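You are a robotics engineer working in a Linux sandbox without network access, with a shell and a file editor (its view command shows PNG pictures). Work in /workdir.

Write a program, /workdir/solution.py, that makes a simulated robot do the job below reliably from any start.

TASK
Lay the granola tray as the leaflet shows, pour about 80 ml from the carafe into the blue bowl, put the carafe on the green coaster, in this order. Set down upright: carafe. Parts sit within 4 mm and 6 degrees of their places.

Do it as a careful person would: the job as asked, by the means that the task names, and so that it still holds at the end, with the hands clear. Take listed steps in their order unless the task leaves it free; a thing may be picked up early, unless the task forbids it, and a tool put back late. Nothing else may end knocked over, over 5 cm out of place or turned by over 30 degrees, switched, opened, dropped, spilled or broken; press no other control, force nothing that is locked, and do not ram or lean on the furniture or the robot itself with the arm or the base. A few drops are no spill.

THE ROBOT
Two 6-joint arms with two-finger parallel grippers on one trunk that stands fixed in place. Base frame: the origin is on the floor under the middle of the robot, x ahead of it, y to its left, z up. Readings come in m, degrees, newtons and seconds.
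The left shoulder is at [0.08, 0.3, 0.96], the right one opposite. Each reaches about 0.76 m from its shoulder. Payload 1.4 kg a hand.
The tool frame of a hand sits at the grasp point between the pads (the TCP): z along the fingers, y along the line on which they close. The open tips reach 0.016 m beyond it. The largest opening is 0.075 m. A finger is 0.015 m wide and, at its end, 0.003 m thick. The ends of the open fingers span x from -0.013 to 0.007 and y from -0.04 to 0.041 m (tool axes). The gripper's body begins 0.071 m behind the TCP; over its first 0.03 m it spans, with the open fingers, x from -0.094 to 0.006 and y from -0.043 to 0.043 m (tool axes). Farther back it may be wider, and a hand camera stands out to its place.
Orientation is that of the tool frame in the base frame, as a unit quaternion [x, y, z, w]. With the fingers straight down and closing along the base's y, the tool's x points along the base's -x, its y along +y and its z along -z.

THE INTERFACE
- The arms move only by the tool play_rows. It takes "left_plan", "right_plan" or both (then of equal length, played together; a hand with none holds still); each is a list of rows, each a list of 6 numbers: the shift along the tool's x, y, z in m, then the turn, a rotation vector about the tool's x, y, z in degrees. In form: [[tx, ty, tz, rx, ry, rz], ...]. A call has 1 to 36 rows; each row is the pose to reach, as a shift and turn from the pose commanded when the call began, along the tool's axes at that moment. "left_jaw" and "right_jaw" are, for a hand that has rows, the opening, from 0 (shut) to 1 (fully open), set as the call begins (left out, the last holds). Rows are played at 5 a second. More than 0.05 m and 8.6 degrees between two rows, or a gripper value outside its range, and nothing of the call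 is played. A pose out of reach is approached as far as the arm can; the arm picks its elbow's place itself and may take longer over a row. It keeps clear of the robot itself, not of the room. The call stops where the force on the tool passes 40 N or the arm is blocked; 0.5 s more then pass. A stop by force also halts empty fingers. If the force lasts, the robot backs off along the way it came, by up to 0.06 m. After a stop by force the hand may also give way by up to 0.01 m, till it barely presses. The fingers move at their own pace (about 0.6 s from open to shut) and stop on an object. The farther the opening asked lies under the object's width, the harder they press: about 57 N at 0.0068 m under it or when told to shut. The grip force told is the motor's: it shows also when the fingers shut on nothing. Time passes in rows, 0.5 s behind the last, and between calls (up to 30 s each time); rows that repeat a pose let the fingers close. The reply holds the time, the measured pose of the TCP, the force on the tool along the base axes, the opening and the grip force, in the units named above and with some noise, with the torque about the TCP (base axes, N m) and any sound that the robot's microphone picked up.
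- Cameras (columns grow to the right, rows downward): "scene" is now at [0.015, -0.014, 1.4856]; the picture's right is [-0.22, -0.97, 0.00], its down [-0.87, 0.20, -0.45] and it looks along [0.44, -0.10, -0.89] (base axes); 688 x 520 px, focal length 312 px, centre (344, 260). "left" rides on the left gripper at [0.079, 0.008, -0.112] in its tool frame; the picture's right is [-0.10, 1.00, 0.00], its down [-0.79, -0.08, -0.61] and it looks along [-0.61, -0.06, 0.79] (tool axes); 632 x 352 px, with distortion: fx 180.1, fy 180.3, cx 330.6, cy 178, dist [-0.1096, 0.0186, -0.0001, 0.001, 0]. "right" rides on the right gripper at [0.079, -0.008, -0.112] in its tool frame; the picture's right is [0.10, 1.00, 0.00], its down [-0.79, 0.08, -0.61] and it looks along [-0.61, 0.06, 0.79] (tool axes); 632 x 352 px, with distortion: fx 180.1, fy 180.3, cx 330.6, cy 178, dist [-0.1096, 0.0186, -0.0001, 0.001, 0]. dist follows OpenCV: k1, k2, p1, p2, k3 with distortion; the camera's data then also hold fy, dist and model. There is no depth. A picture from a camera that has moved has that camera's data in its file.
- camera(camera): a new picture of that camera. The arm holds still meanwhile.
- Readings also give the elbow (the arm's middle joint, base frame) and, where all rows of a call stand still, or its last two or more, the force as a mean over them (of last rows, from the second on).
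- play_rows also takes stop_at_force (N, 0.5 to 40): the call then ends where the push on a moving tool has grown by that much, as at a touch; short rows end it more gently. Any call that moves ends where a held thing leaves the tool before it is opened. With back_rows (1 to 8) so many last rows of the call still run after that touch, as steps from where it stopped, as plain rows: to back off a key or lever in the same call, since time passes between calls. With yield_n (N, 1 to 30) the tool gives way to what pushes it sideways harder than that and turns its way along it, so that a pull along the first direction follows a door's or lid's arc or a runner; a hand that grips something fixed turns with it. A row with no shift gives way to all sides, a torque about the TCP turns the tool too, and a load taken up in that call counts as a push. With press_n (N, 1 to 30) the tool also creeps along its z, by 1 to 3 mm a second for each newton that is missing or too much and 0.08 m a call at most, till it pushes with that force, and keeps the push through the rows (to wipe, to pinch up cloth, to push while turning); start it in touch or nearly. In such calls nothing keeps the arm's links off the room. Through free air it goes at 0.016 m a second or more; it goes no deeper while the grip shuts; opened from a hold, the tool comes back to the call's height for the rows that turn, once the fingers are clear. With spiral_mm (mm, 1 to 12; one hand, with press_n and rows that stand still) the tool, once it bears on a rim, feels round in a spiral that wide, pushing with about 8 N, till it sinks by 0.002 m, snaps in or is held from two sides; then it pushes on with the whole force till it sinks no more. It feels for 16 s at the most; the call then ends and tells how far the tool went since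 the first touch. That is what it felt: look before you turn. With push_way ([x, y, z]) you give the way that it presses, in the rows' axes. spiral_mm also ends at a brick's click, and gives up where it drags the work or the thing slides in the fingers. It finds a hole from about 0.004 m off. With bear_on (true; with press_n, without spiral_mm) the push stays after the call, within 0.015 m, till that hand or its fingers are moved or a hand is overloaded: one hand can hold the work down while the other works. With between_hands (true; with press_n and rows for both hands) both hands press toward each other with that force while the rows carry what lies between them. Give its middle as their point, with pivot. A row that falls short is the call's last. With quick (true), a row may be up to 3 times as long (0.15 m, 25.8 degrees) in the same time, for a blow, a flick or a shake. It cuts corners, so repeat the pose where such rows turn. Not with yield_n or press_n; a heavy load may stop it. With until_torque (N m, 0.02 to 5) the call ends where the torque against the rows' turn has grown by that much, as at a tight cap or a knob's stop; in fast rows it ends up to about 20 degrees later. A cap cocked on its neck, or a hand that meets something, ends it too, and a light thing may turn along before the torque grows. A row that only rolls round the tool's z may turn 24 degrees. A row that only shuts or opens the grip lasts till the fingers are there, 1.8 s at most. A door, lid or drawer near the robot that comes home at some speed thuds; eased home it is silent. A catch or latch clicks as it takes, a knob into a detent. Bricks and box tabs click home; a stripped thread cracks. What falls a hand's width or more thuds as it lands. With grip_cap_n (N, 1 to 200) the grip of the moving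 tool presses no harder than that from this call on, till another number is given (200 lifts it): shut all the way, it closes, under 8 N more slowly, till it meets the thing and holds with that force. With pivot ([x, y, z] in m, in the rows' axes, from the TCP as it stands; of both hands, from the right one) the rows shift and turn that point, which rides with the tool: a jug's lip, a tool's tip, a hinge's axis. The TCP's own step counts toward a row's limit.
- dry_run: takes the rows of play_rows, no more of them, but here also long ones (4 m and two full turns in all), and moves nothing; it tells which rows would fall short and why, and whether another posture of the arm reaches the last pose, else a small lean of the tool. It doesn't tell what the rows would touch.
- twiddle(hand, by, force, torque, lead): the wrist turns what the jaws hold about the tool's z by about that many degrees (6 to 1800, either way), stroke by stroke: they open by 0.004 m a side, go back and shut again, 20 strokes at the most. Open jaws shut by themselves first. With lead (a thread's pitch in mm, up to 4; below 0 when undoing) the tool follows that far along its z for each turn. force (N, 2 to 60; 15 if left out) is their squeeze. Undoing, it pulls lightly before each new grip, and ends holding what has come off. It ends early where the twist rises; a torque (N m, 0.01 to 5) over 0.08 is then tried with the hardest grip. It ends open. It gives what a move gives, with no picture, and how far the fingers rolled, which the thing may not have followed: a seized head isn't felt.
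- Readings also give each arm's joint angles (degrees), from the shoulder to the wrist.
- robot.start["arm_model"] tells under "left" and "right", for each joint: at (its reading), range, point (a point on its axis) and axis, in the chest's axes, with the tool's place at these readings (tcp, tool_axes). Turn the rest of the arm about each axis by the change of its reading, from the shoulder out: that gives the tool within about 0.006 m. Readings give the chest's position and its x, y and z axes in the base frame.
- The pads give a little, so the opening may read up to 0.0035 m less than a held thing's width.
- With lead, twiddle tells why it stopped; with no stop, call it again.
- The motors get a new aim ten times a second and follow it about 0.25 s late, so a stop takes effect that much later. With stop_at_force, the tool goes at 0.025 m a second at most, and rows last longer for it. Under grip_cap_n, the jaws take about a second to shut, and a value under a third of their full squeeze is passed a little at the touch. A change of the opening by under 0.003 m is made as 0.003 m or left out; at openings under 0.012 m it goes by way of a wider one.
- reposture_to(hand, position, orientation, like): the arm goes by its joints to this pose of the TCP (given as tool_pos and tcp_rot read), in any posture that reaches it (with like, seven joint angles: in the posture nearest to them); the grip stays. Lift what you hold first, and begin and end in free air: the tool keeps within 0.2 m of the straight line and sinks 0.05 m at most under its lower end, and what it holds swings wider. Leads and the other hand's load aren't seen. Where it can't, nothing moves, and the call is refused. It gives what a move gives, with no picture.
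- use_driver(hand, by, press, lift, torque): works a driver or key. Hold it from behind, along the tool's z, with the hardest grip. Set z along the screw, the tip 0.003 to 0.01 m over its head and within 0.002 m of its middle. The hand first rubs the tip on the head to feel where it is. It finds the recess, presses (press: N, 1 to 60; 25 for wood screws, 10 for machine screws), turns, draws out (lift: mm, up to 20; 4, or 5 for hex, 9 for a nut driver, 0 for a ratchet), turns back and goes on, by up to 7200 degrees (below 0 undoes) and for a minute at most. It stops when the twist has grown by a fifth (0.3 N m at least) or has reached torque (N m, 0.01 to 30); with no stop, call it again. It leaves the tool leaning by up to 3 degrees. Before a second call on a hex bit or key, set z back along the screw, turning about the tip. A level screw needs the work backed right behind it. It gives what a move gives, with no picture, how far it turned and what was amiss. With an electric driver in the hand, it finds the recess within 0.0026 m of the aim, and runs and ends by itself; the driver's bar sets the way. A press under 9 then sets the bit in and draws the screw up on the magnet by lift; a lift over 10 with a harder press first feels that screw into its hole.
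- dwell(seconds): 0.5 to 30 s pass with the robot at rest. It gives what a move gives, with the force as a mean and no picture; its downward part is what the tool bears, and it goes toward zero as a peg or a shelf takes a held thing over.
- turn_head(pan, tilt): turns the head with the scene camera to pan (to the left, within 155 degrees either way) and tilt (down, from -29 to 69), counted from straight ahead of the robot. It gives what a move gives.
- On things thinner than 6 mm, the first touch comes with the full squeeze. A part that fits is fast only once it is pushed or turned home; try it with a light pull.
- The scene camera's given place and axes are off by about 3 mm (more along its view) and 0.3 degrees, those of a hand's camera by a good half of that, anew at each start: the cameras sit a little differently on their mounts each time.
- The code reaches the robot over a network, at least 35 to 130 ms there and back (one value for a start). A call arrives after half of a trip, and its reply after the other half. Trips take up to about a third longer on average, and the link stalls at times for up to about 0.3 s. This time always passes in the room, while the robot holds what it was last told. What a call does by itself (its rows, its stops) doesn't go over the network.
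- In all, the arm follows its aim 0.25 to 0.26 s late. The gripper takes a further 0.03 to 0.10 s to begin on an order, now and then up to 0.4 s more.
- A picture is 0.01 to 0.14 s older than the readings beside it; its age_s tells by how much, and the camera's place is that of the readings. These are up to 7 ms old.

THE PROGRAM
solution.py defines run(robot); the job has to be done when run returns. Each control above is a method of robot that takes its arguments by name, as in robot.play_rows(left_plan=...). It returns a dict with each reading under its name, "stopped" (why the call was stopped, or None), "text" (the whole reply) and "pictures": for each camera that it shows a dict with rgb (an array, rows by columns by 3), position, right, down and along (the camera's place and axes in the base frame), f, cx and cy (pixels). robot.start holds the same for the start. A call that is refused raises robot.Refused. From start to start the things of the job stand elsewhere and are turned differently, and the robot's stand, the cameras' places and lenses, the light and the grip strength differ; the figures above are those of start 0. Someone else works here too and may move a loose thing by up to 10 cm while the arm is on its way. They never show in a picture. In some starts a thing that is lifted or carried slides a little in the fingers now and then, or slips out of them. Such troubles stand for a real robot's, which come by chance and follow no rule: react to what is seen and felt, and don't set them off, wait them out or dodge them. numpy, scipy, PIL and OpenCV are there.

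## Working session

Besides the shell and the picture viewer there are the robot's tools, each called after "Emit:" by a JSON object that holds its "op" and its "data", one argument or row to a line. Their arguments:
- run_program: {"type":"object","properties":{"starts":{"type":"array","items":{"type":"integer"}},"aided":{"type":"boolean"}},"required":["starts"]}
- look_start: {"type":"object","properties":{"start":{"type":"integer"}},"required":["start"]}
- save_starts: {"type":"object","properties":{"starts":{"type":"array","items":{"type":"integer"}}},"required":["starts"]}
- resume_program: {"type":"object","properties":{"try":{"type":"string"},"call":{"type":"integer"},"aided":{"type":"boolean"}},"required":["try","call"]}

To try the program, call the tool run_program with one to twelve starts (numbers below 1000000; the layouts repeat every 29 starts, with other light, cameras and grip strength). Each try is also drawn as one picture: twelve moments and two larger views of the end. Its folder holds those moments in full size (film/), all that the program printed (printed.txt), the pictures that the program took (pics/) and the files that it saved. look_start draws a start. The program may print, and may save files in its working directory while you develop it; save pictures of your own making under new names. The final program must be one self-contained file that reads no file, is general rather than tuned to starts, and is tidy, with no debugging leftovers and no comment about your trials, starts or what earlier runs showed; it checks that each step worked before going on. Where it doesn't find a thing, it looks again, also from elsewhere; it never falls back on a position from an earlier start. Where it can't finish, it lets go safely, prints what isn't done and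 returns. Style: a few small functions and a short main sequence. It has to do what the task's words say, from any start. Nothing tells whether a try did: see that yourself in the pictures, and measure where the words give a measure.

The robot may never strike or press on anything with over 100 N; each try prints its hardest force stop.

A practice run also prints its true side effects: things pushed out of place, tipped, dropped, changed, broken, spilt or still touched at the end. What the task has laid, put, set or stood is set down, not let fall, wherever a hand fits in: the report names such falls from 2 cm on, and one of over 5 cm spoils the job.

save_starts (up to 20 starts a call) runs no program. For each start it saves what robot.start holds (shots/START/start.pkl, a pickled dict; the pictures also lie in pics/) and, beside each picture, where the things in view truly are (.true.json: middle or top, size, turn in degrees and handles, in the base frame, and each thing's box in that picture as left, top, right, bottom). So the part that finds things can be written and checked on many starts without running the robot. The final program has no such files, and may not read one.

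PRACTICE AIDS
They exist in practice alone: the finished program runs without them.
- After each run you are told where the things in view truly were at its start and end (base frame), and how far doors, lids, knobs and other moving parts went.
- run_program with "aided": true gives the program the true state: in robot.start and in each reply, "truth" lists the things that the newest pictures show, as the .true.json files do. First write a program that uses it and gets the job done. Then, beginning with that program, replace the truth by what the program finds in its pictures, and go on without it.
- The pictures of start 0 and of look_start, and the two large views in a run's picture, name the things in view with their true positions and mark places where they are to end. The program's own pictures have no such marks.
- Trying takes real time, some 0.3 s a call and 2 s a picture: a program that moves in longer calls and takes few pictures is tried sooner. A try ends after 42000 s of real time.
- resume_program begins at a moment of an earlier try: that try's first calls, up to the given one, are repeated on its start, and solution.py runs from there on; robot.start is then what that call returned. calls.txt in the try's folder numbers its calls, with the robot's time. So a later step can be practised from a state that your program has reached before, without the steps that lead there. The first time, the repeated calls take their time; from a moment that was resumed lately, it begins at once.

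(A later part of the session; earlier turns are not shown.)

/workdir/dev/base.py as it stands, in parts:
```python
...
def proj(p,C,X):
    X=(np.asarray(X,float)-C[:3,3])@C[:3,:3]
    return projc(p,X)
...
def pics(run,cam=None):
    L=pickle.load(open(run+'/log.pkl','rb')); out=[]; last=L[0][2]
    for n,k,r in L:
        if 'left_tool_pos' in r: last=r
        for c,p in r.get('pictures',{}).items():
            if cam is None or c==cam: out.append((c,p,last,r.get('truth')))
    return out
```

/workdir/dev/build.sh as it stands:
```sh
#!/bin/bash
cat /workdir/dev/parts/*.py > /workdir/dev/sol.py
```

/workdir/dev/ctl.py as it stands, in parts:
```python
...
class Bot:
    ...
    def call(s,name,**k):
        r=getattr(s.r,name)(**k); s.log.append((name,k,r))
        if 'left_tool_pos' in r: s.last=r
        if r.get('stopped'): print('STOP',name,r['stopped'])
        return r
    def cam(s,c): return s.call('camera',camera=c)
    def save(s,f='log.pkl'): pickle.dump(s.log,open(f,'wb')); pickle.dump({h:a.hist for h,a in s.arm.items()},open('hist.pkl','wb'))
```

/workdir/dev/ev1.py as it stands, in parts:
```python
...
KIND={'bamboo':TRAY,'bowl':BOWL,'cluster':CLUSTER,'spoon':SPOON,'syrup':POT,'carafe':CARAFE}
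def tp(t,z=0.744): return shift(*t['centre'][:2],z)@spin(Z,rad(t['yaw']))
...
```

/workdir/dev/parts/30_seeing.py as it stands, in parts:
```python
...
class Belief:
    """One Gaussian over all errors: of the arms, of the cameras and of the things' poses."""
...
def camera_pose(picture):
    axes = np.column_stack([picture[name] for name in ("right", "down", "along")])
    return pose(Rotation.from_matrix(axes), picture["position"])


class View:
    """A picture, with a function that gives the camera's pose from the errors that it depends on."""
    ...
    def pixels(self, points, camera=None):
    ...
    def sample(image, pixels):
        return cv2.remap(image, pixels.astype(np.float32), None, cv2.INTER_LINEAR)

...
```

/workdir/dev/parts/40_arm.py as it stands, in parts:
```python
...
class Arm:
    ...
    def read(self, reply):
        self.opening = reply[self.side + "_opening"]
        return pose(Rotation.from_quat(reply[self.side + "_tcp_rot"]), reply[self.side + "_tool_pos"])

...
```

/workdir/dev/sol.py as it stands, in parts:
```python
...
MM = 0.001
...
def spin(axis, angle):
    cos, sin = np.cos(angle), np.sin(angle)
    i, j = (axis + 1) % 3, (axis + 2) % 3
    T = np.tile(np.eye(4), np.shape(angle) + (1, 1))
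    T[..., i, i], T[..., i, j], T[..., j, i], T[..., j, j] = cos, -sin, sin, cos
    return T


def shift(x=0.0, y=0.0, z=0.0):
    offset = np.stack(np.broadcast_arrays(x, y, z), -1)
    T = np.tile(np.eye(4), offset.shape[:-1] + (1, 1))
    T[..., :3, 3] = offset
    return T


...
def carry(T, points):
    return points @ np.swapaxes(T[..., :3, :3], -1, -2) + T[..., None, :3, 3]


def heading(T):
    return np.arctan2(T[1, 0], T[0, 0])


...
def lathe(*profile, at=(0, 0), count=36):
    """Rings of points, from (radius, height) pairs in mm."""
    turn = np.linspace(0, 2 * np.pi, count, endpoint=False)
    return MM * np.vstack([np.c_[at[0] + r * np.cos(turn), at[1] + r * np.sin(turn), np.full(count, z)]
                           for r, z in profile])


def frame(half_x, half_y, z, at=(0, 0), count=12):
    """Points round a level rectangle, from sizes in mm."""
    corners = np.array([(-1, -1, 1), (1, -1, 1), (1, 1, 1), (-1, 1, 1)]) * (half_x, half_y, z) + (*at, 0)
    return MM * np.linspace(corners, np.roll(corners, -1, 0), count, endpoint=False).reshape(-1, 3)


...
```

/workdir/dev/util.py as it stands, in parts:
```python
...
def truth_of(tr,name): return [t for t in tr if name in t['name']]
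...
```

View /workdir/dev/a.png

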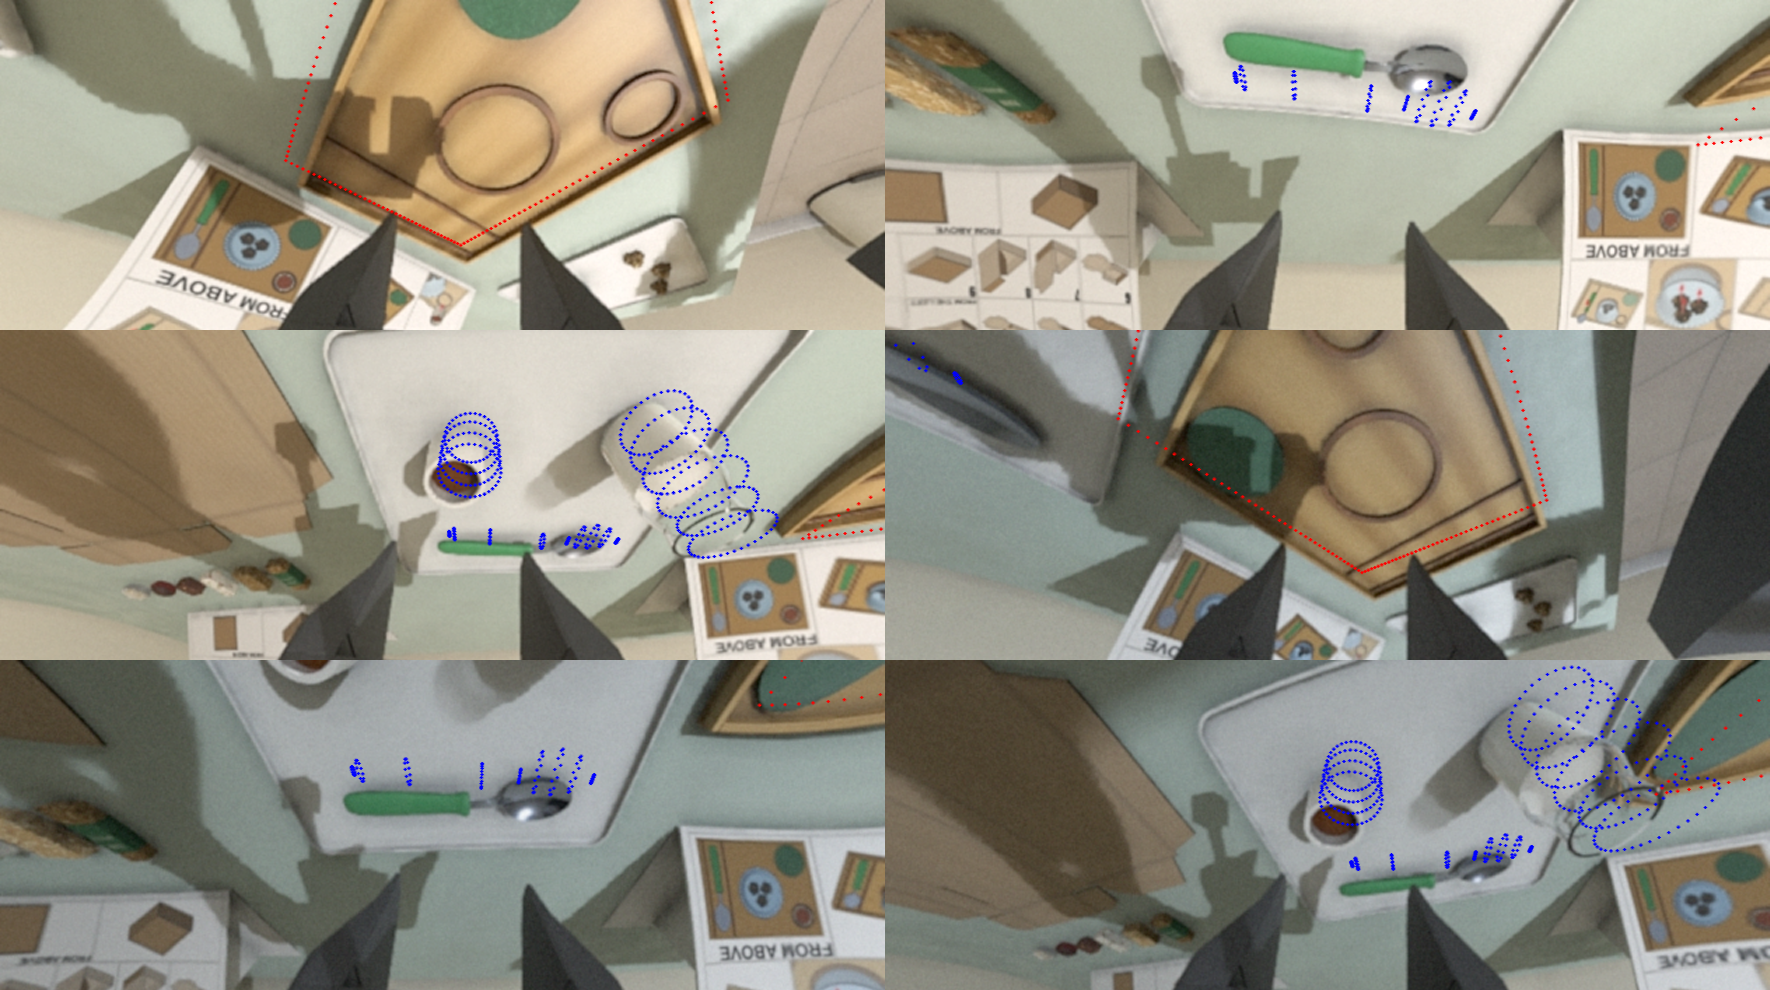

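```bash
cd /workdir/dev; cat > t2.py <<'E'
from ev1 import *
L=pickle.load(open('/workdir/runs/009_start14/log.pkl','rb'))
idx=[i for i,(n,k,r) in enumerate(L) if n=='camera']
for n,k,r in L[idx[5]:idx[7]+1]:
    if n=='camera': print('cam',r['text'][:300],r['pictures']['right']['position']); continue
    print(n,len(k['right_plan']),r['time_s'],r['right_tool_pos'],r['right_joint angles'],r['right_ft_force'],r['stopped'],np.round(k['right_plan'][-1],3))
print(L[idx[6]-1][2]['text'])
E
python t2.py; grep -n "" ../runs/009_start14/calls.txt | sed -n 26,32p | cut -c1-200
```

```text
cam taken [ 0.4 -0.   0.9]
play_rows 5 51.7 [0.4441, 0.0652, 0.9353] [43.9, 49.4, 0.0, 45.1, 60.7, 90.7, -1.4] [-4.2, -3.8, -1.7] None [-0.  -0.  -0.1 -0.   0.1 -0. ]
play_rows 14 55.2 [0.5875, -0.342, 0.9145] [-4.6, 61.2, 0.0, 26.6, 73.6, 89.8, -0.2] [4.8, -0.7, 0.4] None [ 0.2 -0.4 -0.1 16.4  2.9 48. ]
play_rows 4 56.7 [0.598, -0.3434, 0.8772] [-4.6, 54.7, 0.0, 48.3, 54.3, 90.1, -0.1] [8.0, -0.6, 0.7] None [-0.  -0.   0.   1.4 -6.1  0.2]
cam taken [ 0.5 -0.3  1. ]
play_rows 4 58.3 [0.6038, -0.3444, 0.9406] [-4.6, 56.8, 0.0, 30.3, 67.6, 90.3, 0.2] [-5.7, 0.4, -2.5] None [-0.  -0.  -0.   0.   2.7 -0. ]
play_rows 6 60.1 [0.4752, -0.3998, 0.9341] [-13.5, 24.7, 0.0, 85.0, 49.1, 89.9, -0.2] [4.4, -1.2, 1.4] None [ 0.1 -0.1 -0.1  2.1  0.6  7.1]
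play_rows 5 61.8 [0.4733, -0.4018, 0.8697] [-13.8, 26.6, 0.0, 97.4, 33.5, 90.1, -0.1] [0.0, 1.0, 2.1] None [ 0.  -0.   0.1  1.4  1.8  1.4]
cam taken [ 0.4 -0.4  0.9]
time_s: 56.7
left_tool_pos: [0.1571, 0.5711, 1.0225]
left_tcp_rot: [-0.57, 0.811, 0.08, 0.108]
left_ft_force: [-0.1, -0.4, -1.8]
left_torque: [0.04, -0.04, 0.04]
left_opening: 0.0751
left_grip_force: 0.1
left_joint angles: [-70.1, -0.5, 0.0, 94.8, 70.3, 90.4, 0.0]
left_elbow: [0.0658, 0.3159, 1.224]
right_tool_pos: [0.598, -0.3434, 0.8772]
right_tcp_rot: [0.039, 0.98, -0.009, 0.196]
right_ft_force: [8.0, -0.6, 0.7]
right_torque: [0.03, 0.04, 0.05]
right_opening: 0.0751
right_grip_force: 0.0
right_joint angles: [-4.6, 54.7, 0.0, 48.3, 54.3, 90.1, -0.1]
right_elbow: [0.2949, -0.3191, 1.1119]
right joints allow a turn about the tool's z of: [120.0, -120.0]
chest position: [0.0001, -0.0, 0.9599]
chest axes: [[1.0, 0.0, 0.0], [0.0, 1.0, 0.0], [0.0, 0.0, 1.0]]
head pan, tilt: [-0.1, 62.0]
26:26 50.0 s camera
27:27 51.7 s play_rows
28:28 55.2 s play_rows
29:29 56.7 s play_rows
30:30 56.8 s camera
31:31 58.3 s play_rows
32:32 60.1 s play_rows
```

```bash
cd /workdir/dev; cat > ../solution.py <<'E'
import sys,os; sys.path.insert(0,'/workdir/dev')
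from ctl import *
def run(robot):
    b=Bot(robot)
    try:
        b.cam('right'); b.cam('right'); b.cam('right'); b.call('dwell',seconds=0.5); b.cam('right'); b.call('dwell',seconds=2); b.cam('right'); b.cam('scene')
    finally: b.save()
E
```

```text
(no output)
```

Emit:
{"op": "resume_program", "data": {
  "try": "runs/009_start14",
  "call": 29,
  "aided": true
}}

```text
start 14: the program ran to its end; ended at 61 s after 8 calls; force stops 0; side effects: none; picture: runs/010_start14/film.png
truly, at the start (base frame, m): blue bowl middle [0.506, 0.397, 0.768], turned -81.0 degrees; breakfast spoon middle [0.595, -0.343, 0.754], turned 84.0 degrees; syrup pot middle [0.474, -0.401, 0.766], turned -6.0 degrees; large granola cluster middle [0.356, 0.489, 0.755], turned -81.0 degrees; large granola cluster middle [0.347, 0.417, 0.755], turned -31.0 degrees; large granola cluster middle [0.377, 0.352, 0.755], turned 19.0 degrees; bamboo granola tray middle [0.444, 0.069, 0.75], turned 9.0 degrees; carafe middle [0.474, -0.255, 0.8], turned -6.0 degrees; green coaster top [0.356, -0.012, 0.752], turned -171.0 degrees; breakfast fittings tray middle [0.521, -0.335, 0.745], turned -6.0 degrees; breakfast parts tray middle [0.44, 0.432, 0.745], turned -81.0 degrees; breakfast leaflet middle [0.738, 0.1, 0.873], turned -87.0 degrees; granola bar middle [0.61, -0.67, 0.748], turned -87.0 degrees
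truly, at the end (base frame, m): blue bowl middle [0.506, 0.397, 0.768], turned -81.0 degrees; breakfast spoon middle [0.595, -0.343, 0.754], turned 84.0 degrees; syrup pot middle [0.474, -0.401, 0.766], turned -6.0 degrees; large granola cluster middle [0.356, 0.489, 0.755], turned -81.0 degrees; large granola cluster middle [0.347, 0.417, 0.755], turned -31.0 degrees; large granola cluster middle [0.377, 0.352, 0.755], turned 19.0 degrees; bamboo granola tray middle [0.444, 0.069, 0.75], turned 9.0 degrees; carafe middle [0.474, -0.255, 0.8], turned -6.0 degrees; green coaster top [0.356, -0.012, 0.752], turned -171.0 degrees; breakfast fittings tray middle [0.521, -0.335, 0.745], turned -6.0 degrees; granola bar middle [0.61, -0.67, 0.748], turned -87.0 degrees; breakfast parts tray middle [0.44, 0.432, 0.745], turned -81.0 degrees; flapjack middle [0.61, -0.74, 0.749], turned -94.0 degrees
```

```bash
cd /workdir/dev; cat > t2.py <<'E'
from ev1 import *
import glob
run=sorted(glob.glob('/workdir/runs/010*'))[-1]
L=pickle.load(open(run+'/log.pkl','rb'))
for n,k,r in L[1:]:
    if n=='camera' and k['camera']=='right':
        p=r['pictures']['right']; C=camera_pose(p); im=p['rgb'].astype(float); m=(im[...,1]>1.4*im[...,0])&(im[...,1]>1.2*im[...,2]); m[:,:220]=0; m[:,400:]=0
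        t=U.truth_of(r['truth'],'spoon')[0]
        print(p['age_s'],C[:3,3]*1e3,deg(np.arcsin(C[2,2])).round(1),'seen',np.argwhere(m).mean(0)[::-1],'pred',U.proj(p,C,carry(tp(t),np.array([[-.043,0,.01]]))),t['box'])
    elif n!='camera': print(n,r['right_joint angles'],r['right_ft_force'])
E
python t2.py
```

```text
Traceback (most recent call last):
  File "/workdir/dev/t2.py", line 9, in <module>
    print(p['age_s'],C[:3,3]*1e3,deg(np.arcsin(C[2,2])).round(1),'seen',np.argwhere(m).mean(0)[::-1],'pred',U.proj(p,C,carry(tp(t),np.array([[-.043,0,.01]]))),t['box'])
                                                                                                                                                               ~^^^^^^^
KeyError: 'box'
```

```bash
cd /workdir/dev; sed -i "s/,t\['box'\])/)/" t2.py; python t2.py
```

```text
0.031 [ 484.2 -342.9  953.9] -28.3 seen [291.1  38.3] pred [[298.   62.5]]
0.038 [ 485.2 -342.8  954.3] -27.8 seen [290.9  38.2] pred [[297.9  59.3]]
0.045 [ 485.  -342.8  953.7] -27.9 seen [290.8  45. ] pred [[297.9  60.3]]
dwell [-4.6, 53.9, 0.0, 48.9, 53.1, 90.1, -0.1] [5.9, 0.3, 0.7]
0.05 [ 483.9 -342.9  952.4] -28.3 seen [289.7  77.9] pred [[297.9  63.4]]
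dwell [-4.6, 53.9, 0.0, 48.9, 53.1, 90.1, -0.1] [6.0, -0.4, 0.6]
0.039 [ 483.8 -343.   952.5] -28.3 seen [290.   77.9] pred [[298.1  63.4]]
```

```bash
cd /workdir/dev; cat > t2.py <<'E'
from ev1 import *
import glob,json
from collections import defaultdict
np.set_printoptions(precision=2,suppress=True,linewidth=200)
S=defaultdict(list)
def grid(x0,x1,y0,y1,z,n=30): return np.stack(np.meshgrid(np.linspace(x0,x1,n),np.linspace(y0,y1,n),[z]),-1).reshape(-1,3)
for s in (0,1,3,6,9,11,14,18):
    P=U.pics(f'/workdir/runs/009_start{s}')[3:]; c,p,r,tr=P[0]
    B=Belief(); C=camera_pose(p); v=View(p,B,lambda s:C,[])
    get=lambda P:v.sample(v.tone,v.pixels(P)[None])[0]
    wb=np.median(get(grid(.25,.75,-.7,.55,.74)),0); print(s,wb)
    T=lambda n,z=.744:[tp(t,z) for t in U.truth_of(tr,n) if 'centre' in t]
    add=lambda n,P:S[n].append(get(P)-wb)
    t=T('bamboo',.74)[0]; add('wood',carry(t,grid(-.05,.07,-.1,.1,.01))); add('coaster',carry(t,lathe((25,12),(10,12),at=(-100,-65)))); add('table',carry(t,frame(162,127,0))); add('ring',carry(t,lathe((26.5,14),at=(-108,68))))
    add('bowl',carry(T('bowl')[0],lathe((50,47),(30,47))))
    for c in T('cluster'): add('cluster',carry(c,lathe((8,12),(3,12)))); add('white',carry(c,lathe((30,0))))
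    add('handle',carry(T('spoon')[0],grid(-.085,0,-.004,.004,.01))); add('head',carry(T('spoon')[0],grid(.055,.085,-.01,.01,.008)))
    add('syrup',carry(T('syrup')[0],lathe((6,36),(3,36)))); add('potrim',carry(T('syrup')[0],lathe((21,44)))); add('potside',carry(T('syrup')[0],lathe((10,8)))); add('white2',carry(T('syrup')[0],lathe((55,0))))
    add('milk',carry(T('carafe')[0],lathe((12,15),(12,40)))); add('glassrim',carry(T('carafe')[0],lathe((19,111))))
for n,L in S.items():
    A=np.vstack(L); M=np.array([np.median(l,0) for l in L]); print('%9s'%n,*['  '.join(['%5.2f'%x for x in np.percentile(A[:,k],[3,50,97])])+'  |' for k in range(3)],'sd of med',M.std(0))
E
python t2.py
```

```text
0 [4.99 0.03 0.14]
1 [ 5.03 -0.05  0.13]
3 [ 4.95 -0.12  0.01]
6 [ 4.97 -0.12  0.04]
9 [ 4.99 -0.03  0.08]
11 [ 5.09 -0.09  0.05]
14 [ 5.18 -0.    0.11]
18 [ 4.93 -0.06  0.02]
     wood -0.65  -0.24  -0.06  |  0.22   0.27   0.36  |  0.32   0.37   0.45  | sd of med [0.05 0.02 0.01]
  coaster -0.70  -0.62  -0.53  | -0.37  -0.33  -0.26  |  0.13   0.15   0.19  | sd of med [0.04 0.03 0.01]
    table -0.73  -0.01   0.14  | -0.06  -0.02   0.32  | -0.03  -0.01   0.47  | sd of med [0.03 0.02 0.01]
     ring -0.99  -0.65  -0.33  |  0.26   0.33   0.41  |  0.28   0.36   0.50  | sd of med [0.14 0.02 0.04]
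     bowl -0.21   0.15   0.28  | -0.24  -0.17  -0.12  | -0.30  -0.26  -0.18  | sd of med [0.03 0.02 0.01]
  cluster -1.56  -0.45   0.03  |  0.10   0.22   0.32  |  0.05   0.29   0.52  | sd of med [0.43 0.04 0.08]
    white -0.53   0.33   0.45  |  0.01   0.05   0.13  | -0.07  -0.05   0.10  | sd of med [0.35 0.03 0.06]
   handle -1.04  -0.54   0.06  | -0.63  -0.54   0.03  | -0.04   0.36   0.46  | sd of med [0.26 0.18 0.13]
     head -1.09  -0.72  -0.00  | -0.01   0.02   0.06  | -0.10  -0.05   0.00  | sd of med [0.09 0.02 0.01]
    syrup -1.37  -1.18   0.22  |  0.09   0.50   0.65  | -0.02   0.35   0.66  | sd of med [0.45 0.16 0.19]
   potrim -0.72   0.11   0.25  |  0.02   0.06   0.24  | -0.05  -0.03   0.08  | sd of med [0.04 0.02 0.01]
  potside  0.01   0.15   0.27  |  0.02   0.05   0.08  | -0.04  -0.03  -0.01  | sd of med [0.05 0.01 0.  ]
   white2 -0.49   0.19   0.25  |  0.01   0.03   0.12  | -0.06  -0.04   0.01  | sd of med [0.03 0.02 0.  ]
     milk -0.38   0.18   0.26  |  0.02   0.04   0.12  | -0.03  -0.01   0.08  | sd of med [0.17 0.03 0.03]
 glassrim -0.40  -0.09   0.20  | -0.06   0.02   0.10  | -0.05  -0.00   0.06  | sd of med [0.12 0.03 0.02]
```

```bash
cd /workdir/dev/parts; cat > 20_things.py <<'E'
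# ---------------------------------------------------------------- the things

TABLE, START_HEIGHT, FLOOR = 0.74, 0.744, 10 * MM     # FLOOR: the tray's, above the table
ANY_EDGE, DARK_LINE = "any edge", "dark line"

# A tone is log brightness, log red/green and log green/blue. These are middle and spread, against the table's.
COLOURS = {"table": ((-0.2, 0, 0.03), (0.6, 0.035, 0.09)),
           "white": ((0.1, 0.05, -0.03), (0.6, 0.045, 0.07)),
           "wood": ((-0.4, 0.29, 0.39), (0.8, 0.13, 0.16)),
           "cork": ((-0.7, -0.3, 0.17), (0.7, 0.14, 0.12)),
           "blue": ((0, -0.17, -0.24), (1.2, 0.16, 0.15)),
           "oats": ((-0.9, 0.24, 0.33), (1.0, 0.13, 0.19)),
           "green": ((-0.6, -0.54, 0.37), (0.9, 0.24, 0.2)),
           "steel": ((-0.9, 0.03, -0.03), (0.6, 0.1, 0.13)),
           "syrup": ((-1.2, 0.53, 0.4), (0.6, 0.2, 0.3))}


def turns(*degrees):
    return spin(Z, rad(np.arange(*degrees)))


@dataclass
class Outline:
    """A convex piece of a thing, and how the tone changes from outside it to inside."""
    points: np.ndarray
    step: object
    rough: float = 0.2 * MM
    side: int = 0           # 1 or -1: only the half toward or away from the camera shows


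@dataclass
class Kind:
    name: str
    solid: np.ndarray       # points on its surface; the origin is the middle of its foot
    outlines: list
    marks: list             # (points, colour, weight) that tell it in a picture; the first is round
    headings: np.ndarray = None     # the turns to try in a search, unless it is round
    grips: np.ndarray = None
    width: float = 0.0      # between the pads
    opening: float = 0.0    # of the fingers round it, where room is scarce
    squeeze: float = 0.0


def dots(*profile, at=(0, 0)):
    return lathe(*profile, at=at, count=10)


def oval_bar(*sections):
    """Points round oval sections (x, half width, half thickness, height) in mm."""
    turn = np.linspace(0, 2 * np.pi, 12, endpoint=False)
    return MM * np.vstack([np.c_[np.full(12, x), w * np.cos(turn), z + t * np.sin(turn)] for x, w, t, z in sections])


def leaflet_kind():
    sheet = lambda points: carry(spin(Y, rad(-70)) @ shift(141 * MM), points)
    page = np.vstack([frame(141 * share, 210 * share, 0) for share in (1, 0.8, 0.6, 0.4)])
    marks = [(sheet(frame(136, 205, 0, count=8)), "white", 0.7), (sheet(frame(150, 219, 0, count=8)), "white", -0.5),
             (sheet(frame(100, 150, 0)), DARK_LINE, 1)]
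    return Kind("leaflet", sheet(page), [], marks, turns(-12, 13, 2))


def tray_kind():
    box, coaster = np.r_[frame(150, 115, 0), frame(150, 115, 20)], (-100, -65)
    solid = np.r_[frame(147, 112, 20, count=30), frame(26, 109, 15, (108, 0), count=24)]
    outlines = [Outline(box, (0, 0.35, 0.35)), Outline(lathe((40, 12), at=coaster), (0, -0.6, -0.2))]
    marks = [(dots((33, 12), at=coaster), "cork", 0.3), (frame(142, 107, 15, count=8), "wood", 0.7),
             (frame(160, 125, 10, count=8), "wood", -0.7)]
    return Kind("tray", solid, outlines, marks, turns(0, 360, 3))


def bowl_kind():
    body = lathe((38, 1), (45, 8), (49, 18), (52, 30), (54, 40), (59.3, 47))
    marks = [(dots((53, 47), (45, 47)), "blue", 1), (lathe((66, 45), count=20), "blue", -0.7)]
    return Kind("bowl", body, [Outline(body, (0, -0.15, -0.25), 0.6 * MM)], marks)


def cluster_kind():
    body = lathe((6, 0.5), (12, 5), (14.4, 11.5), (12, 18), (6, 22.5), count=16)
    marks = [(dots((9, 12), (4, 12)), "oats", 1), (dots((23, 12)), "oats", -0.7), (dots((26, 12)), "table", -0.3)]
    return Kind("cluster", body, [Outline(body, (0, 0.2, 0.35), 1.2 * MM)], marks)


def spoon_kind():
    handle = oval_bar((-98, 4, 2, 4), (-92, 9.5, 4, 4.5), (-50, 11, 6, 8.5), (10, 10, 7, 14.5))
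    head = oval_bar((40, 6, 1, 13), (55, 18, 5, 8), (70, 20, 6, 7), (85, 16, 4, 8), (99, 4, 1, 12))
    marks = [(dots((5, 9), at=(-44, 0)), "green", 0.1), (frame(48, 5, 9, (-44, 0), 5), "green", 0.65),
             (frame(63, 19, 9, (-44, 0), 5), "green", -0.5), (dots((12, 8), at=(70, 0)), "steel", 0.25)]
    return Kind("spoon", np.r_[handle, head], [Outline(handle, (0, -0.6, 0.1), 0.5 * MM)], marks, turns(0, 360, 3))


def pot_kind():
    body, mouth = lathe((21.5, 0), (22.5, 15), (22.5, 30), (22.5, 44)), lathe((18.5, 44))
    outlines = [Outline(body, ANY_EDGE), Outline(mouth, (0, 0.5, 0.3), side=1), Outline(mouth, (-0.4, 0, 0), side=-1)]
    marks = [(dots((8, 38), (3, 38)), "syrup", 0.6), (dots((22, 44)), "white", 0.4)]
    return Kind("pot", body, outlines, marks)


def carafe_kind():
    body = lathe((26, 0), (26, 25), (25.5, 50), (24.5, 75), (20, 95), (20, 112))
    outlines = [Outline(lathe((19, 111)), DARK_LINE), Outline(lathe((25.5, 1), (25, 55)), ANY_EDGE, 0.6 * MM)]
    marks = [(lathe((19, 111), count=24), DARK_LINE, 0.9), (dots((11, 111), (28, 111)), DARK_LINE, -0.6),
             (dots((12, 12), (12, 35)), "white", 0.4), (dots((12, 12), (12, 35)), DARK_LINE, -1)]
    return Kind("carafe", body, outlines, marks)


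LEAFLET, TRAY, BOWL, CLUSTER = leaflet_kind(), tray_kind(), bowl_kind(), cluster_kind()
SPOON, POT, CARAFE = spoon_kind(), pot_kind(), carafe_kind()


E
cat > 35_search.py <<'E'
def area(x_from, x_to, y_from, y_to, z):
    """A grid of points at one height."""
    x, y = np.meshgrid(np.arange(x_from, x_to, 3.5 * MM), np.arange(y_from, y_to, 3.5 * MM))
    return np.dstack([x, y, np.full_like(x, z)])


def likeness(view, colour, cast):
    """For each pixel, how well it matches a colour (0 to 1)."""
    if colour == DARK_LINE:
        dark = cv2.morphologyEx(view.tone[..., 0], cv2.MORPH_BLACKHAT, np.ones((5, 5), np.uint8))
        return view.free * np.tanh(dark / 0.15)
    middle, width = np.float32(COLOURS[colour])
    return view.free * np.exp(-0.5 * (((view.tone - cast - middle) / width)**4).sum(2))


def search(view, kind, cast, spots, allowed):
    """The likeliest poses of a kind of thing on a grid of spots, best first, each after its score."""
    maps = {colour: likeness(view, colour, cast) for _, colour, _ in kind.marks}
    centre = kind.marks[0][0].mean(0) * (1, 1, 0)

    def score(marks, places, turn):
        return sum(weight / len(points) * view.sample(maps[colour], view.pixels(places + turn[:, :3, :3] @ (point - centre)))
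                   for points, colour, weight in marks for point in points)

    rough = score(kind.marks[:1], spots, np.eye(4)[None]) * allowed
    places = spots.reshape(-1, 3)[np.argsort(-rough, axis=None)[:min(800, np.count_nonzero(rough))]]
    if len(places) == 0:
        return []
    headings = np.eye(4)[None] if kind.headings is None else kind.headings
    scores, found = score(kind.marks, places[:, None], headings), []
    while len(found) < 6 and scores.max() > 0:
        i, j = np.unravel_index(scores.argmax(), scores.shape)
        found.append((scores[i, j], shift(*places[i]) @ headings[j] @ shift(*-centre)))
        scores[norm(places - places[i], axis=1) < 24 * MM] = 0
    return found


E
cd ..; ./build.sh; cat > ev2.py <<'E'
from ev1 import *
import glob,json
def cases():
    for s in (0,1,3,6,9,11,14,18):
        c,p,r,tr=U.pics(f'/workdir/runs/009_start{s}')[3]; yield 'r%d'%s,p,tr
    if len(sys.argv)>1:
      for s in range(40):
        yield 's%d'%s,pickle.load(open(f'/workdir/shots/{s}/start.pkl','rb'))['pictures']['scene'],json.load(open(glob.glob(f'/workdir/shots/{s}/pics/*scene*.true.json')[0]))['things']
for name,p,tr in cases():
    C=camera_pose(p); v=View(p,Belief(),lambda s:C,[]); t0=time.time()
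    A=area(.25,.75,-.7,.55,.74); cast=np.median(v.sample(v.tone,v.pixels(A)).reshape(-1,3),0).astype(np.float32)
    A=area(.45,.95,-.35,.35,.74); f=search(v,LEAFLET,cast,A,1); Lf=f[0][1]; line='%s leaf %.2f (%.0f,%.0f,%.0f)'%(name,f[0][0],*(Lf[:2,3]*1e3),deg(heading(Lf)))
    for t in U.truth_of(tr,'breakfast leaflet'): line+='[%.0f,%.0f,%.0f]'%(t['centre'][0]*1e3-96,t['centre'][1]*1e3,t['yaw']+90)
    for n,K in KIND.items():
        A=area(.15,.8,-.8,.7,.74 if K is TRAY else .744); loc=carry(inv(Lf),A); ok=~((loc[...,0]>-.02)&(np.abs(loc[...,1])<.3))
        f=search(v,K,cast,A,ok); Ts=[tp(t) for t in U.truth_of(tr,n) if 'centre' in t]
        hit=[(s,T,min(Ts,key=lambda G:norm((G-T)[:2,3]))) for s,T in f] if Ts else []
        good=[(s,norm((G-T)[:2,3])*1e3,deg(heading(inv(G)@T)) if K.headings is not None else 0) for s,T,G in hit if norm((G-T)[:2,3])<.02]
        bad=[s for s,T,G in hit if norm((G-T)[:2,3])>.05]
        line+=' | %s '%K.name[:4]+(('%.2f e%.0f'%(min(g[0] for g in good),max(g[1] for g in good))+(' y%.0f'%good[0][2] if K.headings is not None else '')) if len(good)>=max(1,len(Ts)) else 'MISS')+' /%.2f'%max(bad+[0])
    print(line,'%.1fs'%(time.time()-t0))
E
python ev2.py
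```

```text
r0 leaf 0.76 (762,-121,2) | tray 0.44 e19 y-1 /0.00 | bowl 0.34 e19 /0.00 | clus MISS /0.58 | spoo 0.68 e18 y-2 /0.49 | pot 0.90 e6 /0.35 | cara 1.02 e8 /0.57 2.4s
r1 leaf 0.65 (591,-40,-2) | tray 0.53 e9 y1 /0.00 | bowl 0.81 e5 /0.00 | clus MISS /0.76 | spoo 0.68 e20 y-0 /0.46 | pot 0.89 e5 /0.50 | cara MISS /0.66 2.1s
r3 leaf 0.72 (689,96,-2) | tray 0.44 e20 y1 /0.00 | bowl 0.75 e4 /0.00 | clus MISS /0.79 | spoo 0.83 e4 y-0 /0.35 | pot 0.90 e4 /0.39 | cara 0.98 e1 /0.72 2.2s
r6 leaf 0.74 (703,-3,4) | tray 0.45 e18 y0 /0.40 | bowl 0.36 e14 /0.00 | clus MISS /0.79 | spoo 0.97 e18 y-1 /0.35 | pot 0.80 e13 /0.44 | cara 1.01 e19 /0.68 2.3s
r9 leaf 0.64 (595,-58,6) | tray 0.41 e12 y-0 /0.00 | bowl 0.72 e3 /0.00 | clus MISS /0.68 | spoo 0.68 e19 y3 /0.47 | pot 0.95 e3 /0.34 | cara 0.95 e8 /0.66 2.2s
r11 leaf 0.68 (731,-47,6) | tray 0.37 e19 y-0 /0.00 | bowl 0.78 e3 /0.00 | clus MISS /0.72 | spoo 0.69 e15 y3 /0.30 | pot 0.73 e2 /0.44 | cara 0.97 e4 /0.67 2.1s
r14 leaf 0.68 (647,100,2) | tray 0.44 e17 y0 /0.39 | bowl 0.73 e4 /0.00 | clus MISS /0.82 | spoo 0.60 e18 y-3 /0.33 | pot 0.97 e4 /0.36 | cara 0.94 e5 /0.65 2.1s
r18 leaf 0.64 (594,86,-2) | tray 0.50 e9 y0 /0.39 | bowl 0.46 e18 /0.00 | clus MISS /0.61 | spoo 0.89 e7 y-3 /0.32 | pot 0.96 e4 /0.30 | cara 0.97 e7 /0.65 2.2s
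```

```bash
cd /workdir/dev; python - <<'E'
s=open('ev2.py').read()
a=s.index("        hit=["); b=s.index("    print(line")
s=s[:a]+'''        good=[[(s,norm((G-T)[:2,3])*1e3,deg(heading(inv(G)@T))) for s,T in f if norm((G-T)[:2,3])<.015][:1] for G in Ts]; good=sum(good,[])
        bad=[(s,T) for s,T in f if all(norm((G-T)[:2,3])>.05 for G in Ts)]
        line+=' | %s '%K.name[:4]+(('%.2f e%.0f'%(min(g[0] for g in good),max(g[1] for g in good))+(' y%.0f'%good[0][2] if K.headings is not None else '')) if len(good)>=max(1,len(Ts)) else 'MISS')+(' /%.2f@%.0f,%.0f'%(bad[0][0],*bad[0][1][:2,3]*100) if bad else '')
'''+s[b:]
open('ev2.py','w').write(s)
E
python ev2.py
```

```text
r0 leaf 0.76 (762,-121,2) | tray 0.89 e4 y-1 | bowl 0.71 e9 | clus MISS /0.58@63,-1 | spoo 0.97 e13 y-2 /0.49@38,-50 | pot 0.90 e6 /0.35@59,-1 | cara 1.02 e8 /0.57@51,14 2.7s
r1 leaf 0.65 (591,-40,-2) | tray 0.95 e5 y1 | bowl 0.81 e5 | clus MISS /0.76@53,-78 | spoo 0.95 e7 y-0 /0.46@28,-39 | pot 0.89 e5 /0.50@31,23 | cara MISS /0.66@74,-78 2.3s
r3 leaf 0.72 (689,96,-2) | tray 0.90 e5 y1 | bowl 0.75 e4 | clus MISS /0.79@63,-66 | spoo 0.83 e4 y-0 /0.35@66,-71 | pot 0.90 e4 /0.39@58,23 | cara 0.98 e1 /0.72@56,-31 2.3s
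r6 leaf 0.74 (703,-3,4) | tray 0.92 e10 y0 /0.40@53,-8 | bowl 0.73 e13 | clus MISS /0.79@64,-79 | spoo MISS /0.35@66,-83 | pot 0.80 e13 /0.44@59,-16 | cara MISS /0.68@50,-43 2.2s
r9 leaf 0.64 (595,-58,6) | tray 0.93 e4 y-0 | bowl 0.72 e3 | clus MISS /0.68@40,3 | spoo 0.94 e7 y3 /0.47@30,-55 | pot 0.95 e3 /0.34@29,22 | cara 0.95 e8 /0.66@57,-5 2.5s
r11 leaf 0.68 (731,-47,6) | tray 0.87 e1 y-0 | bowl 0.78 e3 | clus MISS /0.72@72,-15 | spoo 0.77 e10 y3 /0.30@68,-83 | pot 0.73 e2 /0.44@58,3 | cara 0.97 e4 /0.67@58,-44 2.5s
r14 leaf 0.68 (647,100,2) | tray 0.94 e3 y0 /0.39@39,6 | bowl 0.73 e4 | clus MISS /0.82@58,-66 | spoo 0.92 e6 y-3 /0.33@61,-70 | pot 0.97 e4 /0.36@57,-0 | cara 0.94 e5 /0.65@41,-35 2.4s
r18 leaf 0.64 (594,86,-2) | tray 0.97 e6 y0 /0.39@38,3 | bowl 0.71 e8 | clus MISS /0.61@35,-79 | spoo 0.89 e7 y-3 /0.32@56,-76 | pot 0.96 e4 /0.30@30,27 | cara 0.97 e7 /0.65@75,-71 2.4s
```

```bash
cd /workdir/dev; python - <<'E'
import re
s=open('parts/35_search.py').read()
s=s.replace("rough = score(kind.marks[:1], spots, np.eye(4)[None]) * allowed","rough = score(kind.marks if kind.headings is None else kind.marks[:1], spots, np.eye(4)[None]) * allowed")
open('parts/35_search.py','w').write(s)
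s=open('parts/20_things.py').read()
s=s.replace('''[(dots((9, 12), (4, 12)), "oats", 1), (dots((23, 12)), "oats", -0.7), (dots((26, 12)), "table", -0.3)]''','''[(dots((9, 12), (4, 12)), "oats", 0.75), (dots((24, 12)), "oats", -1.2), (dots((27, 12)), "white", 0.25)]''')
open('parts/20_things.py','w').write(s)
E
./build.sh; sed -i 's/<.015\]/<.02]/' ev2.py; python ev2.py all | cut -c1-230
```

```text
r0 leaf 0.76 (762,-121,2) | tray 0.89 e4 y-1 | bowl 0.71 e9 | clus 0.89 e6 /0.49@44,4 | spoo 0.97 e13 y-2 /0.49@38,-50 | pot 0.90 e6 /0.40@80,-78 | cara 1.02 e8 /0.59@49,-50 3.1s
r1 leaf 0.65 (591,-40,-2) | tray 0.95 e5 y1 | bowl 0.81 e5 | clus MISS /0.73@53,-78 | spoo 0.95 e7 y-0 /0.46@28,-39 | pot 0.89 e5 /0.50@31,23 | cara MISS /0.66@74,-78 2.7s
r3 leaf 0.72 (689,96,-2) | tray 0.90 e5 y1 | bowl 0.75 e4 | clus 0.89 e5 /0.72@63,-66 | spoo 0.83 e4 y-0 /0.35@66,-71 | pot 0.90 e4 /0.40@76,-62 | cara 0.98 e1 /0.72@56,-31 2.7s
r6 leaf 0.74 (703,-3,4) | tray 0.92 e10 y0 /0.40@53,-8 | bowl 0.73 e13 | clus 0.92 e9 /0.72@64,-79 | spoo 0.97 e18 y-1 /0.35@66,-83 | pot 0.80 e13 /0.44@59,-16 | cara 1.01 e19 /0.68@50,-43 2.7s
r9 leaf 0.64 (595,-58,6) | tray 0.93 e4 y-0 | bowl 0.72 e3 | clus 0.70 e6 /0.50@33,4 | spoo 0.94 e7 y3 /0.47@30,-55 | pot 0.95 e3 /0.40@44,-58 | cara 0.95 e8 /0.66@57,-5 2.8s
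r11 leaf 0.68 (731,-47,6) | tray 0.87 e1 y-0 | bowl 0.78 e3 | clus 0.86 e4 /0.58@42,3 | spoo 0.77 e10 y3 /0.30@68,-83 | pot 0.73 e2 /0.44@58,3 | cara 0.97 e4 /0.67@58,-44 2.6s
r14 leaf 0.68 (647,100,2) | tray 0.94 e3 y0 /0.39@39,6 | bowl 0.73 e4 | clus 0.66 e8 /0.70@58,-66 | spoo 0.92 e6 y-3 /0.33@61,-70 | pot 0.97 e4 /0.40@72,-79 | cara 0.94 e5 /0.65@41,-35 2.7s
r18 leaf 0.64 (594,86,-2) | tray 0.97 e6 y0 /0.39@38,3 | bowl 0.71 e8 | clus 0.63 e7 /0.68@54,-71 | spoo 0.89 e7 y-3 /0.32@56,-76 | pot 0.96 e4 /0.40@76,-80 | cara 0.97 e7 /0.65@75,-71 2.7s
s0 leaf 0.65 (762,-121,2) | tray 0.87 e1 y-1 | bowl 0.78 e6 | clus 0.50 e8 /0.61@44,-72 | spoo 0.94 e13 y-2 /0.44@37,-52 | pot 0.87 e6 /0.38@63,-47 | cara 0.88 e8 /0.52@54,30 2.7s
s1 leaf 0.61 (633,-51,2)[588,-45,-2] | tray 0.91 e7 y1 | bowl 0.73 e6 /0.28@62,-20 | clus 0.54 e8 /0.50@24,9 | spoo 0.93 e6 y3 /0.58@46,-35 | pot 0.85 e1 /0.40@28,-58 | cara MISS /0.56@59,-5 2.7s
s2 leaf 0.64 (710,-166,6)[697,-165,4] | tray 0.90 e2 y-1 | bowl 0.77 e8 | clus 0.70 e7 /0.49@38,5 | spoo 0.93 e7 y3 /0.37@45,-39 | pot MISS /0.38@20,-53 | cara 0.57 e4 /0.56@34,59 2.7s
s3 leaf 0.65 (720,95,0)[683,95,-2] | tray 0.71 e5 y1 | bowl 0.38 e12 /0.27@50,34 | clus 0.76 e5 /0.44@42,24 | spoo 0.81 e4 y-0 /0.46@47,25 | pot 0.65 e7 /0.42@47,14 | cara MISS /0.58@46,33 2.8s
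s4 leaf 0.60 (727,-178,0)[680,-175,-4] | tray 0.87 e8 y-0 | bowl 0.75 e8 | clus 0.74 e4 /0.51@41,-44 | spoo 0.70 e13 y-4 /0.44@52,-54 | pot 0.65 e7 /0.37@20,-43 | cara MISS /0.57@69,-13 2.7s
s5 leaf 0.68 (699,5,-2) | tray 0.88 e8 y-0 | bowl 0.86 e9 | clus 0.61 e9 /0.47@44,5 | spoo MISS /0.25@82,49 | pot 0.93 e4 /0.38@23,-49 | cara MISS /0.59@47,-51 2.6s
s6 leaf 0.74 (703,-3,4) | tray 0.94 e10 y0 | bowl 0.69 e10 | clus 0.76 e9 /0.51@63,1 | spoo MISS /0.25@45,-54 | pot 0.94 e13 /0.40@18,-53 | cara MISS /0.75@40,-42 2.7s
s7 leaf 0.61 (622,-42,0)[567,-32,-1] | tray 0.90 e9 y-1 /0.36@45,-10 | bowl 0.89 e10 | clus 0.57 e15 /0.46@60,-15 | spoo MISS /0.73@56,-40 | pot 0.90 e13 /0.37@77,55 | cara MISS /0.59@34,56 2.5s
s8 leaf 0.67 (692,82,2)[672,90,3] | tray 0.71 e7 y-0 | bowl 0.23 e5 /0.24@40,69 | clus 0.75 e7 /0.64@63,-66 | spoo 0.87 e7 y1 /0.38@42,16 | pot MISS /0.40@56,14 | cara MISS /0.57@48,38 2.5s
s9 leaf 0.56 (636,-52,0)[570,-46,1] | tray 0.92 e4 y-0 | bowl 0.88 e1 /0.31@62,-21 | clus 0.48 e5 /0.53@60,-16 | spoo MISS /0.78@30,-41 | pot 0.44 e12 /0.37@78,60 | cara MISS /0.61@30,-58 2.6s
s10 leaf 0.60 (678,21,0)[643,29,-2] | tray 0.91 e5 y-1 /0.37@49,-8 | bowl 0.53 e7 | clus 0.54 e8 /0.55@50,-36 | spoo 0.92 e4 y3 /0.41@40,-50 | pot 0.59 e5 /0.38@27,-57 | cara MISS /0.58@42,-30 2.5s
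s11 leaf 0.74 (696,-37,2) | tray 0.93 e1 y-0 | bowl 0.81 e3 | clus 0.69 e5 /0.58@43,-71 | spoo 0.75 e2 y-0 /0.26@61,-81 | pot 0.62 e4 /0.40@76,-78 | cara 0.88 e4 /0.67@49,35 2.5s
s12 leaf 0.66 (668,-80,4)[646,-73,5] | tray 0.92 e8 y-1 /0.39@48,-8 | bowl 0.83 e10 | clus 0.45 e10 /0.54@56,3 | spoo 0.77 e13 y2 /0.48@36,-41 | pot MISS /0.37@24,-54 | cara MISS /0.56@41,-37 2.7s
s13 leaf 0.64 (745,114,6)[694,115,3] | tray 0.79 e12 y1 | bowl MISS /0.24@44,70 | clus 0.64 e5 /0.66@64,-66 | spoo 0.80 e9 y-0 /0.40@64,-69 | pot MISS /0.40@16,-48 | cara 0.78 e13 /0.64@43,39 2.6s
s14 leaf 0.62 (657,107,-2)[642,100,3] | tray 0.85 e3 y0 | bowl 0.53 e20 /0.30@49,34 | clus 0.70 e8 /0.54@63,-66 | spoo MISS /0.32@57,-65 | pot MISS /0.46@33,13 | cara 0.84 e2 /0.69@43,40 2.6s
s15 leaf 0.66 (671,-2,2)[626,3,0] | tray 0.89 e5 y-0 | bowl 0.69 e4 /0.20@15,21 | clus 0.54 e8 /0.51@64,18 | spoo 0.93 e9 y-1 /0.39@48,-52 | pot 0.90 e6 /0.35@20,-46 | cara MISS /0.61@63,-1 2.7s
s16 leaf 0.71 (734,26,2) | tray 0.86 e10 y-1 | bowl 0.55 e13 /0.33@60,27 | clus 0.77 e7 /0.62@53,-58 | spoo 0.95 e14 y1 /0.40@50,-44 | pot 0.69 e13 /0.39@22,-52 | cara MISS /0.59@51,35 2.6s
s17 leaf 0.68 (727,-44,2) | tray 0.86 e6 y1 | bowl 0.75 e7 | clus 0.72 e10 /0.68@51,-62 | spoo 0.96 e2 y-2 /0.51@41,-42 | pot 0.90 e4 /0.40@21,-56 | cara 0.53 e5 /0.58@68,-4 2.6s
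s18 leaf 0.58 (626,79,2)[580,83,-1] | tray 0.91 e8 y0 | bowl 0.79 e8 | clus 0.66 e3 /0.50@61,-2 | spoo 0.46 e16 y-3 /0.57@55,-40 | pot 0.86 e9 /0.40@31,-61 | cara 0.73 e7 /0.59@24,51 2.6s
s19 leaf 0.70 (713,18,4) | tray 0.93 e8 y-2 | bowl 0.30 e16 /0.29@54,24 | clus 0.81 e18 /0.64@56,-64 | spoo MISS /0.28@32,-11 | pot 0.41 e18 /0.39@20,-49 | cara MISS /0.76@49,37 2.7s
s20 leaf 0.62 (689,-126,-4)[646,-129,-6] | tray 0.93 e7 y-0 | bowl 0.80 e7 | clus 0.45 e8 /0.50@29,-1 | spoo 0.54 e7 y-18 /0.37@51,-54 | pot 0.87 e6 /0.38@78,63 | cara MISS /0.52@64,-12 2.6s
s21 leaf 0.72 (706,42,4) | tray 0.89 e2 y-2 | bowl 0.66 e7 | clus 0.50 e8 /0.66@63,-77 | spoo 0.95 e8 y3 /0.42@65,-81 | pot 0.91 e6 /0.39@75,-73 | cara 1.01 e6 /0.62@50,40 2.6s
s22 leaf 0.66 (622,128,2)[584,127,-1] | tray 0.77 e10 y0 | bowl 0.66 e6 | clus 0.65 e10 /0.53@58,-65 | spoo 0.92 e7 y-3 /0.50@51,-36 | pot 0.80 e4 /0.45@50,11 | cara 0.85 e5 /0.60@58,11 2.6s
s23 leaf 0.65 (671,110,-2)[639,106,3] | tray 0.86 e8 y-0 | bowl 0.64 e5 /0.32@55,38 | clus 0.73 e11 /0.51@52,-60 | spoo 0.88 e5 y1 /0.40@45,-27 | pot 0.61 e4 /0.43@38,14 | cara 0.73 e4 /0.59@65,9 2.5s
s24 leaf 0.70 (741,-40,2) | tray 0.68 e6 y-0 /0.29@47,-2 | bowl 0.45 e14 /0.30@55,25 | clus 0.63 e5 /0.50@56,-63 | spoo 0.78 e19 y-2 /0.38@40,16 | pot 0.73 e2 /0.44@51,17 | cara 0.52 e3 /0.55@70,69 3.0s
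s25 leaf 0.71 (689,-100,2)[647,-99,-1] | tray 0.90 e10 y0 /0.35@39,-12 | bowl 0.81 e9 | clus 0.61 e13 /0.47@67,-21 | spoo MISS /0.25@67,-32 | pot MISS /0.38@25,-52 | cara MISS /0.56@40,-40 2.5s
s26 leaf 0.66 (686,-26,10)[637,-11,7] | tray 0.79 e10 y1 | bowl 0.53 e7 /0.31@46,37 | clus 0.69 e5 /0.58@30,-71 | spoo 0.62 e5 y-0 /0.37@27,12 | pot 0.88 e5 /0.40@43,14 | cara 0.79 e3 /0.72@42,38 2.6s
s27 leaf 0.70 (707,2,6) | tray 0.59 e12 y1 /0.28@46,8 | bowl 0.40 e14 /0.30@45,37 | clus 0.78 e6 /0.46@63,-65 | spoo MISS /0.77@50,-35 | pot 0.86 e9 /0.45@37,11 | cara 0.88 e8 /0.62@38,41 2.6s
s28 leaf 0.62 (748,14,-4) | tray 0.87 e2 y1 | bowl 0.74 e6 | clus 0.59 e4 /0.70@45,-70 | spoo 0.96 e7 y2 /0.28@70,-84 | pot 0.89 e3 /0.38@59,-56 | cara 0.85 e5 /0.57@49,-36 2.7s
s29 leaf 0.66 (857,-138,2) | tray 0.89 e5 y-1 | bowl 0.80 e3 /0.36@79,-27 | clus 0.59 e10 /0.61@44,-71 | spoo 0.94 e4 y1 /0.43@37,-50 | pot 0.90 e2 /0.39@62,-46 | cara 0.97 e2 /0.59@55,30 2.6s
s30 leaf 0.65 (629,-51,2)[588,-45,-2] | tray 0.89 e5 y1 | bowl 0.78 e7 | clus 0.59 e8 /0.53@24,9 | spoo 0.94 e4 y3 /0.66@45,-35 | pot 0.89 e3 /0.36@29,-59 | cara MISS /0.59@58,-5 2.6s
s31 leaf 0.61 (717,-177,6)[697,-165,4] | tray 0.91 e6 y-1 | bowl 0.74 e7 | clus 0.68 e8 /0.47@25,-46 | spoo 0.95 e13 y3 /0.46@43,-50 | pot MISS /0.40@39,27 | cara 0.73 e15 /0.58@75,69 2.7s
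s32 leaf 0.72 (713,91,0)[683,95,-2] | tray 0.70 e5 y1 | bowl 0.35 e17 /0.26@50,33 | clus 0.80 e11 /0.73@62,-66 | spoo 0.78 e8 y-0 /0.44@46,25 | pot 0.49 e11 /0.41@53,15 | cara MISS /0.59@67,7 2.6s
s33 leaf 0.65 (699,-175,-4)[680,-175,-4] | tray 0.92 e7 y-0 | bowl 0.72 e12 | clus 0.70 e11 /0.48@34,0 | spoo 0.93 e13 y-4 /0.50@52,-55 | pot 0.65 e8 /0.40@19,-51 | cara MISS /0.67@43,-38 2.5s
s34 leaf 0.58 (703,5,-2) | tray 0.90 e7 y-0 /0.39@60,-9 | bowl 0.82 e13 | clus 0.61 e9 /0.47@45,5 | spoo MISS /0.25@52,7 | pot 0.88 e7 /0.40@20,-50 | cara MISS /0.53@68,-1 2.7s
s35 leaf 0.74 (706,5,2) | tray 0.93 e7 y0 | bowl 0.74 e7 | clus 0.76 e6 /0.50@64,2 | spoo 0.44 e13 y8 /0.25@51,-53 | pot 0.92 e3 /0.40@19,-53 | cara MISS /0.70@48,38 2.5s
s36 leaf 0.60 (647,-32,-8)[567,-32,-1] | tray 0.91 e1 y-1 | bowl 0.85 e7 /0.30@61,-19 | clus 0.61 e7 /0.51@59,-14 | spoo MISS /0.77@53,-40 | pot 0.87 e5 /0.38@72,69 | cara MISS /0.57@57,-4 2.5s
s37 leaf 0.63 (704,72,10)[672,90,3] | tray 0.73 e7 y-0 | bowl MISS /0.25@43,70 | clus 0.73 e7 /0.70@62,-66 | spoo 0.86 e3 y-2 /0.39@45,19 | pot MISS /0.43@50,14 | cara MISS /0.62@47,37 2.5s
s38 leaf 0.65 (616,-51,6)[570,-46,1] | tray 0.88 e7 y-0 | bowl 0.89 e4 | clus 0.67 e3 /0.48@54,-80 | spoo MISS /0.83@30,-40 | pot MISS /0.38@16,-47 | cara MISS /0.61@57,-5 2.6s
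s39 leaf 0.65 (664,28,-4)[643,29,-2] | tray 0.89 e8 y-1 | bowl 0.51 e7 /0.28@55,25 | clus 0.70 e10 /0.56@52,-36 | spoo 0.97 e14 y3 /0.38@44,-45 | pot 0.65 e10 /0.38@26,-56 | cara MISS /0.65@51,38 2.5s
```

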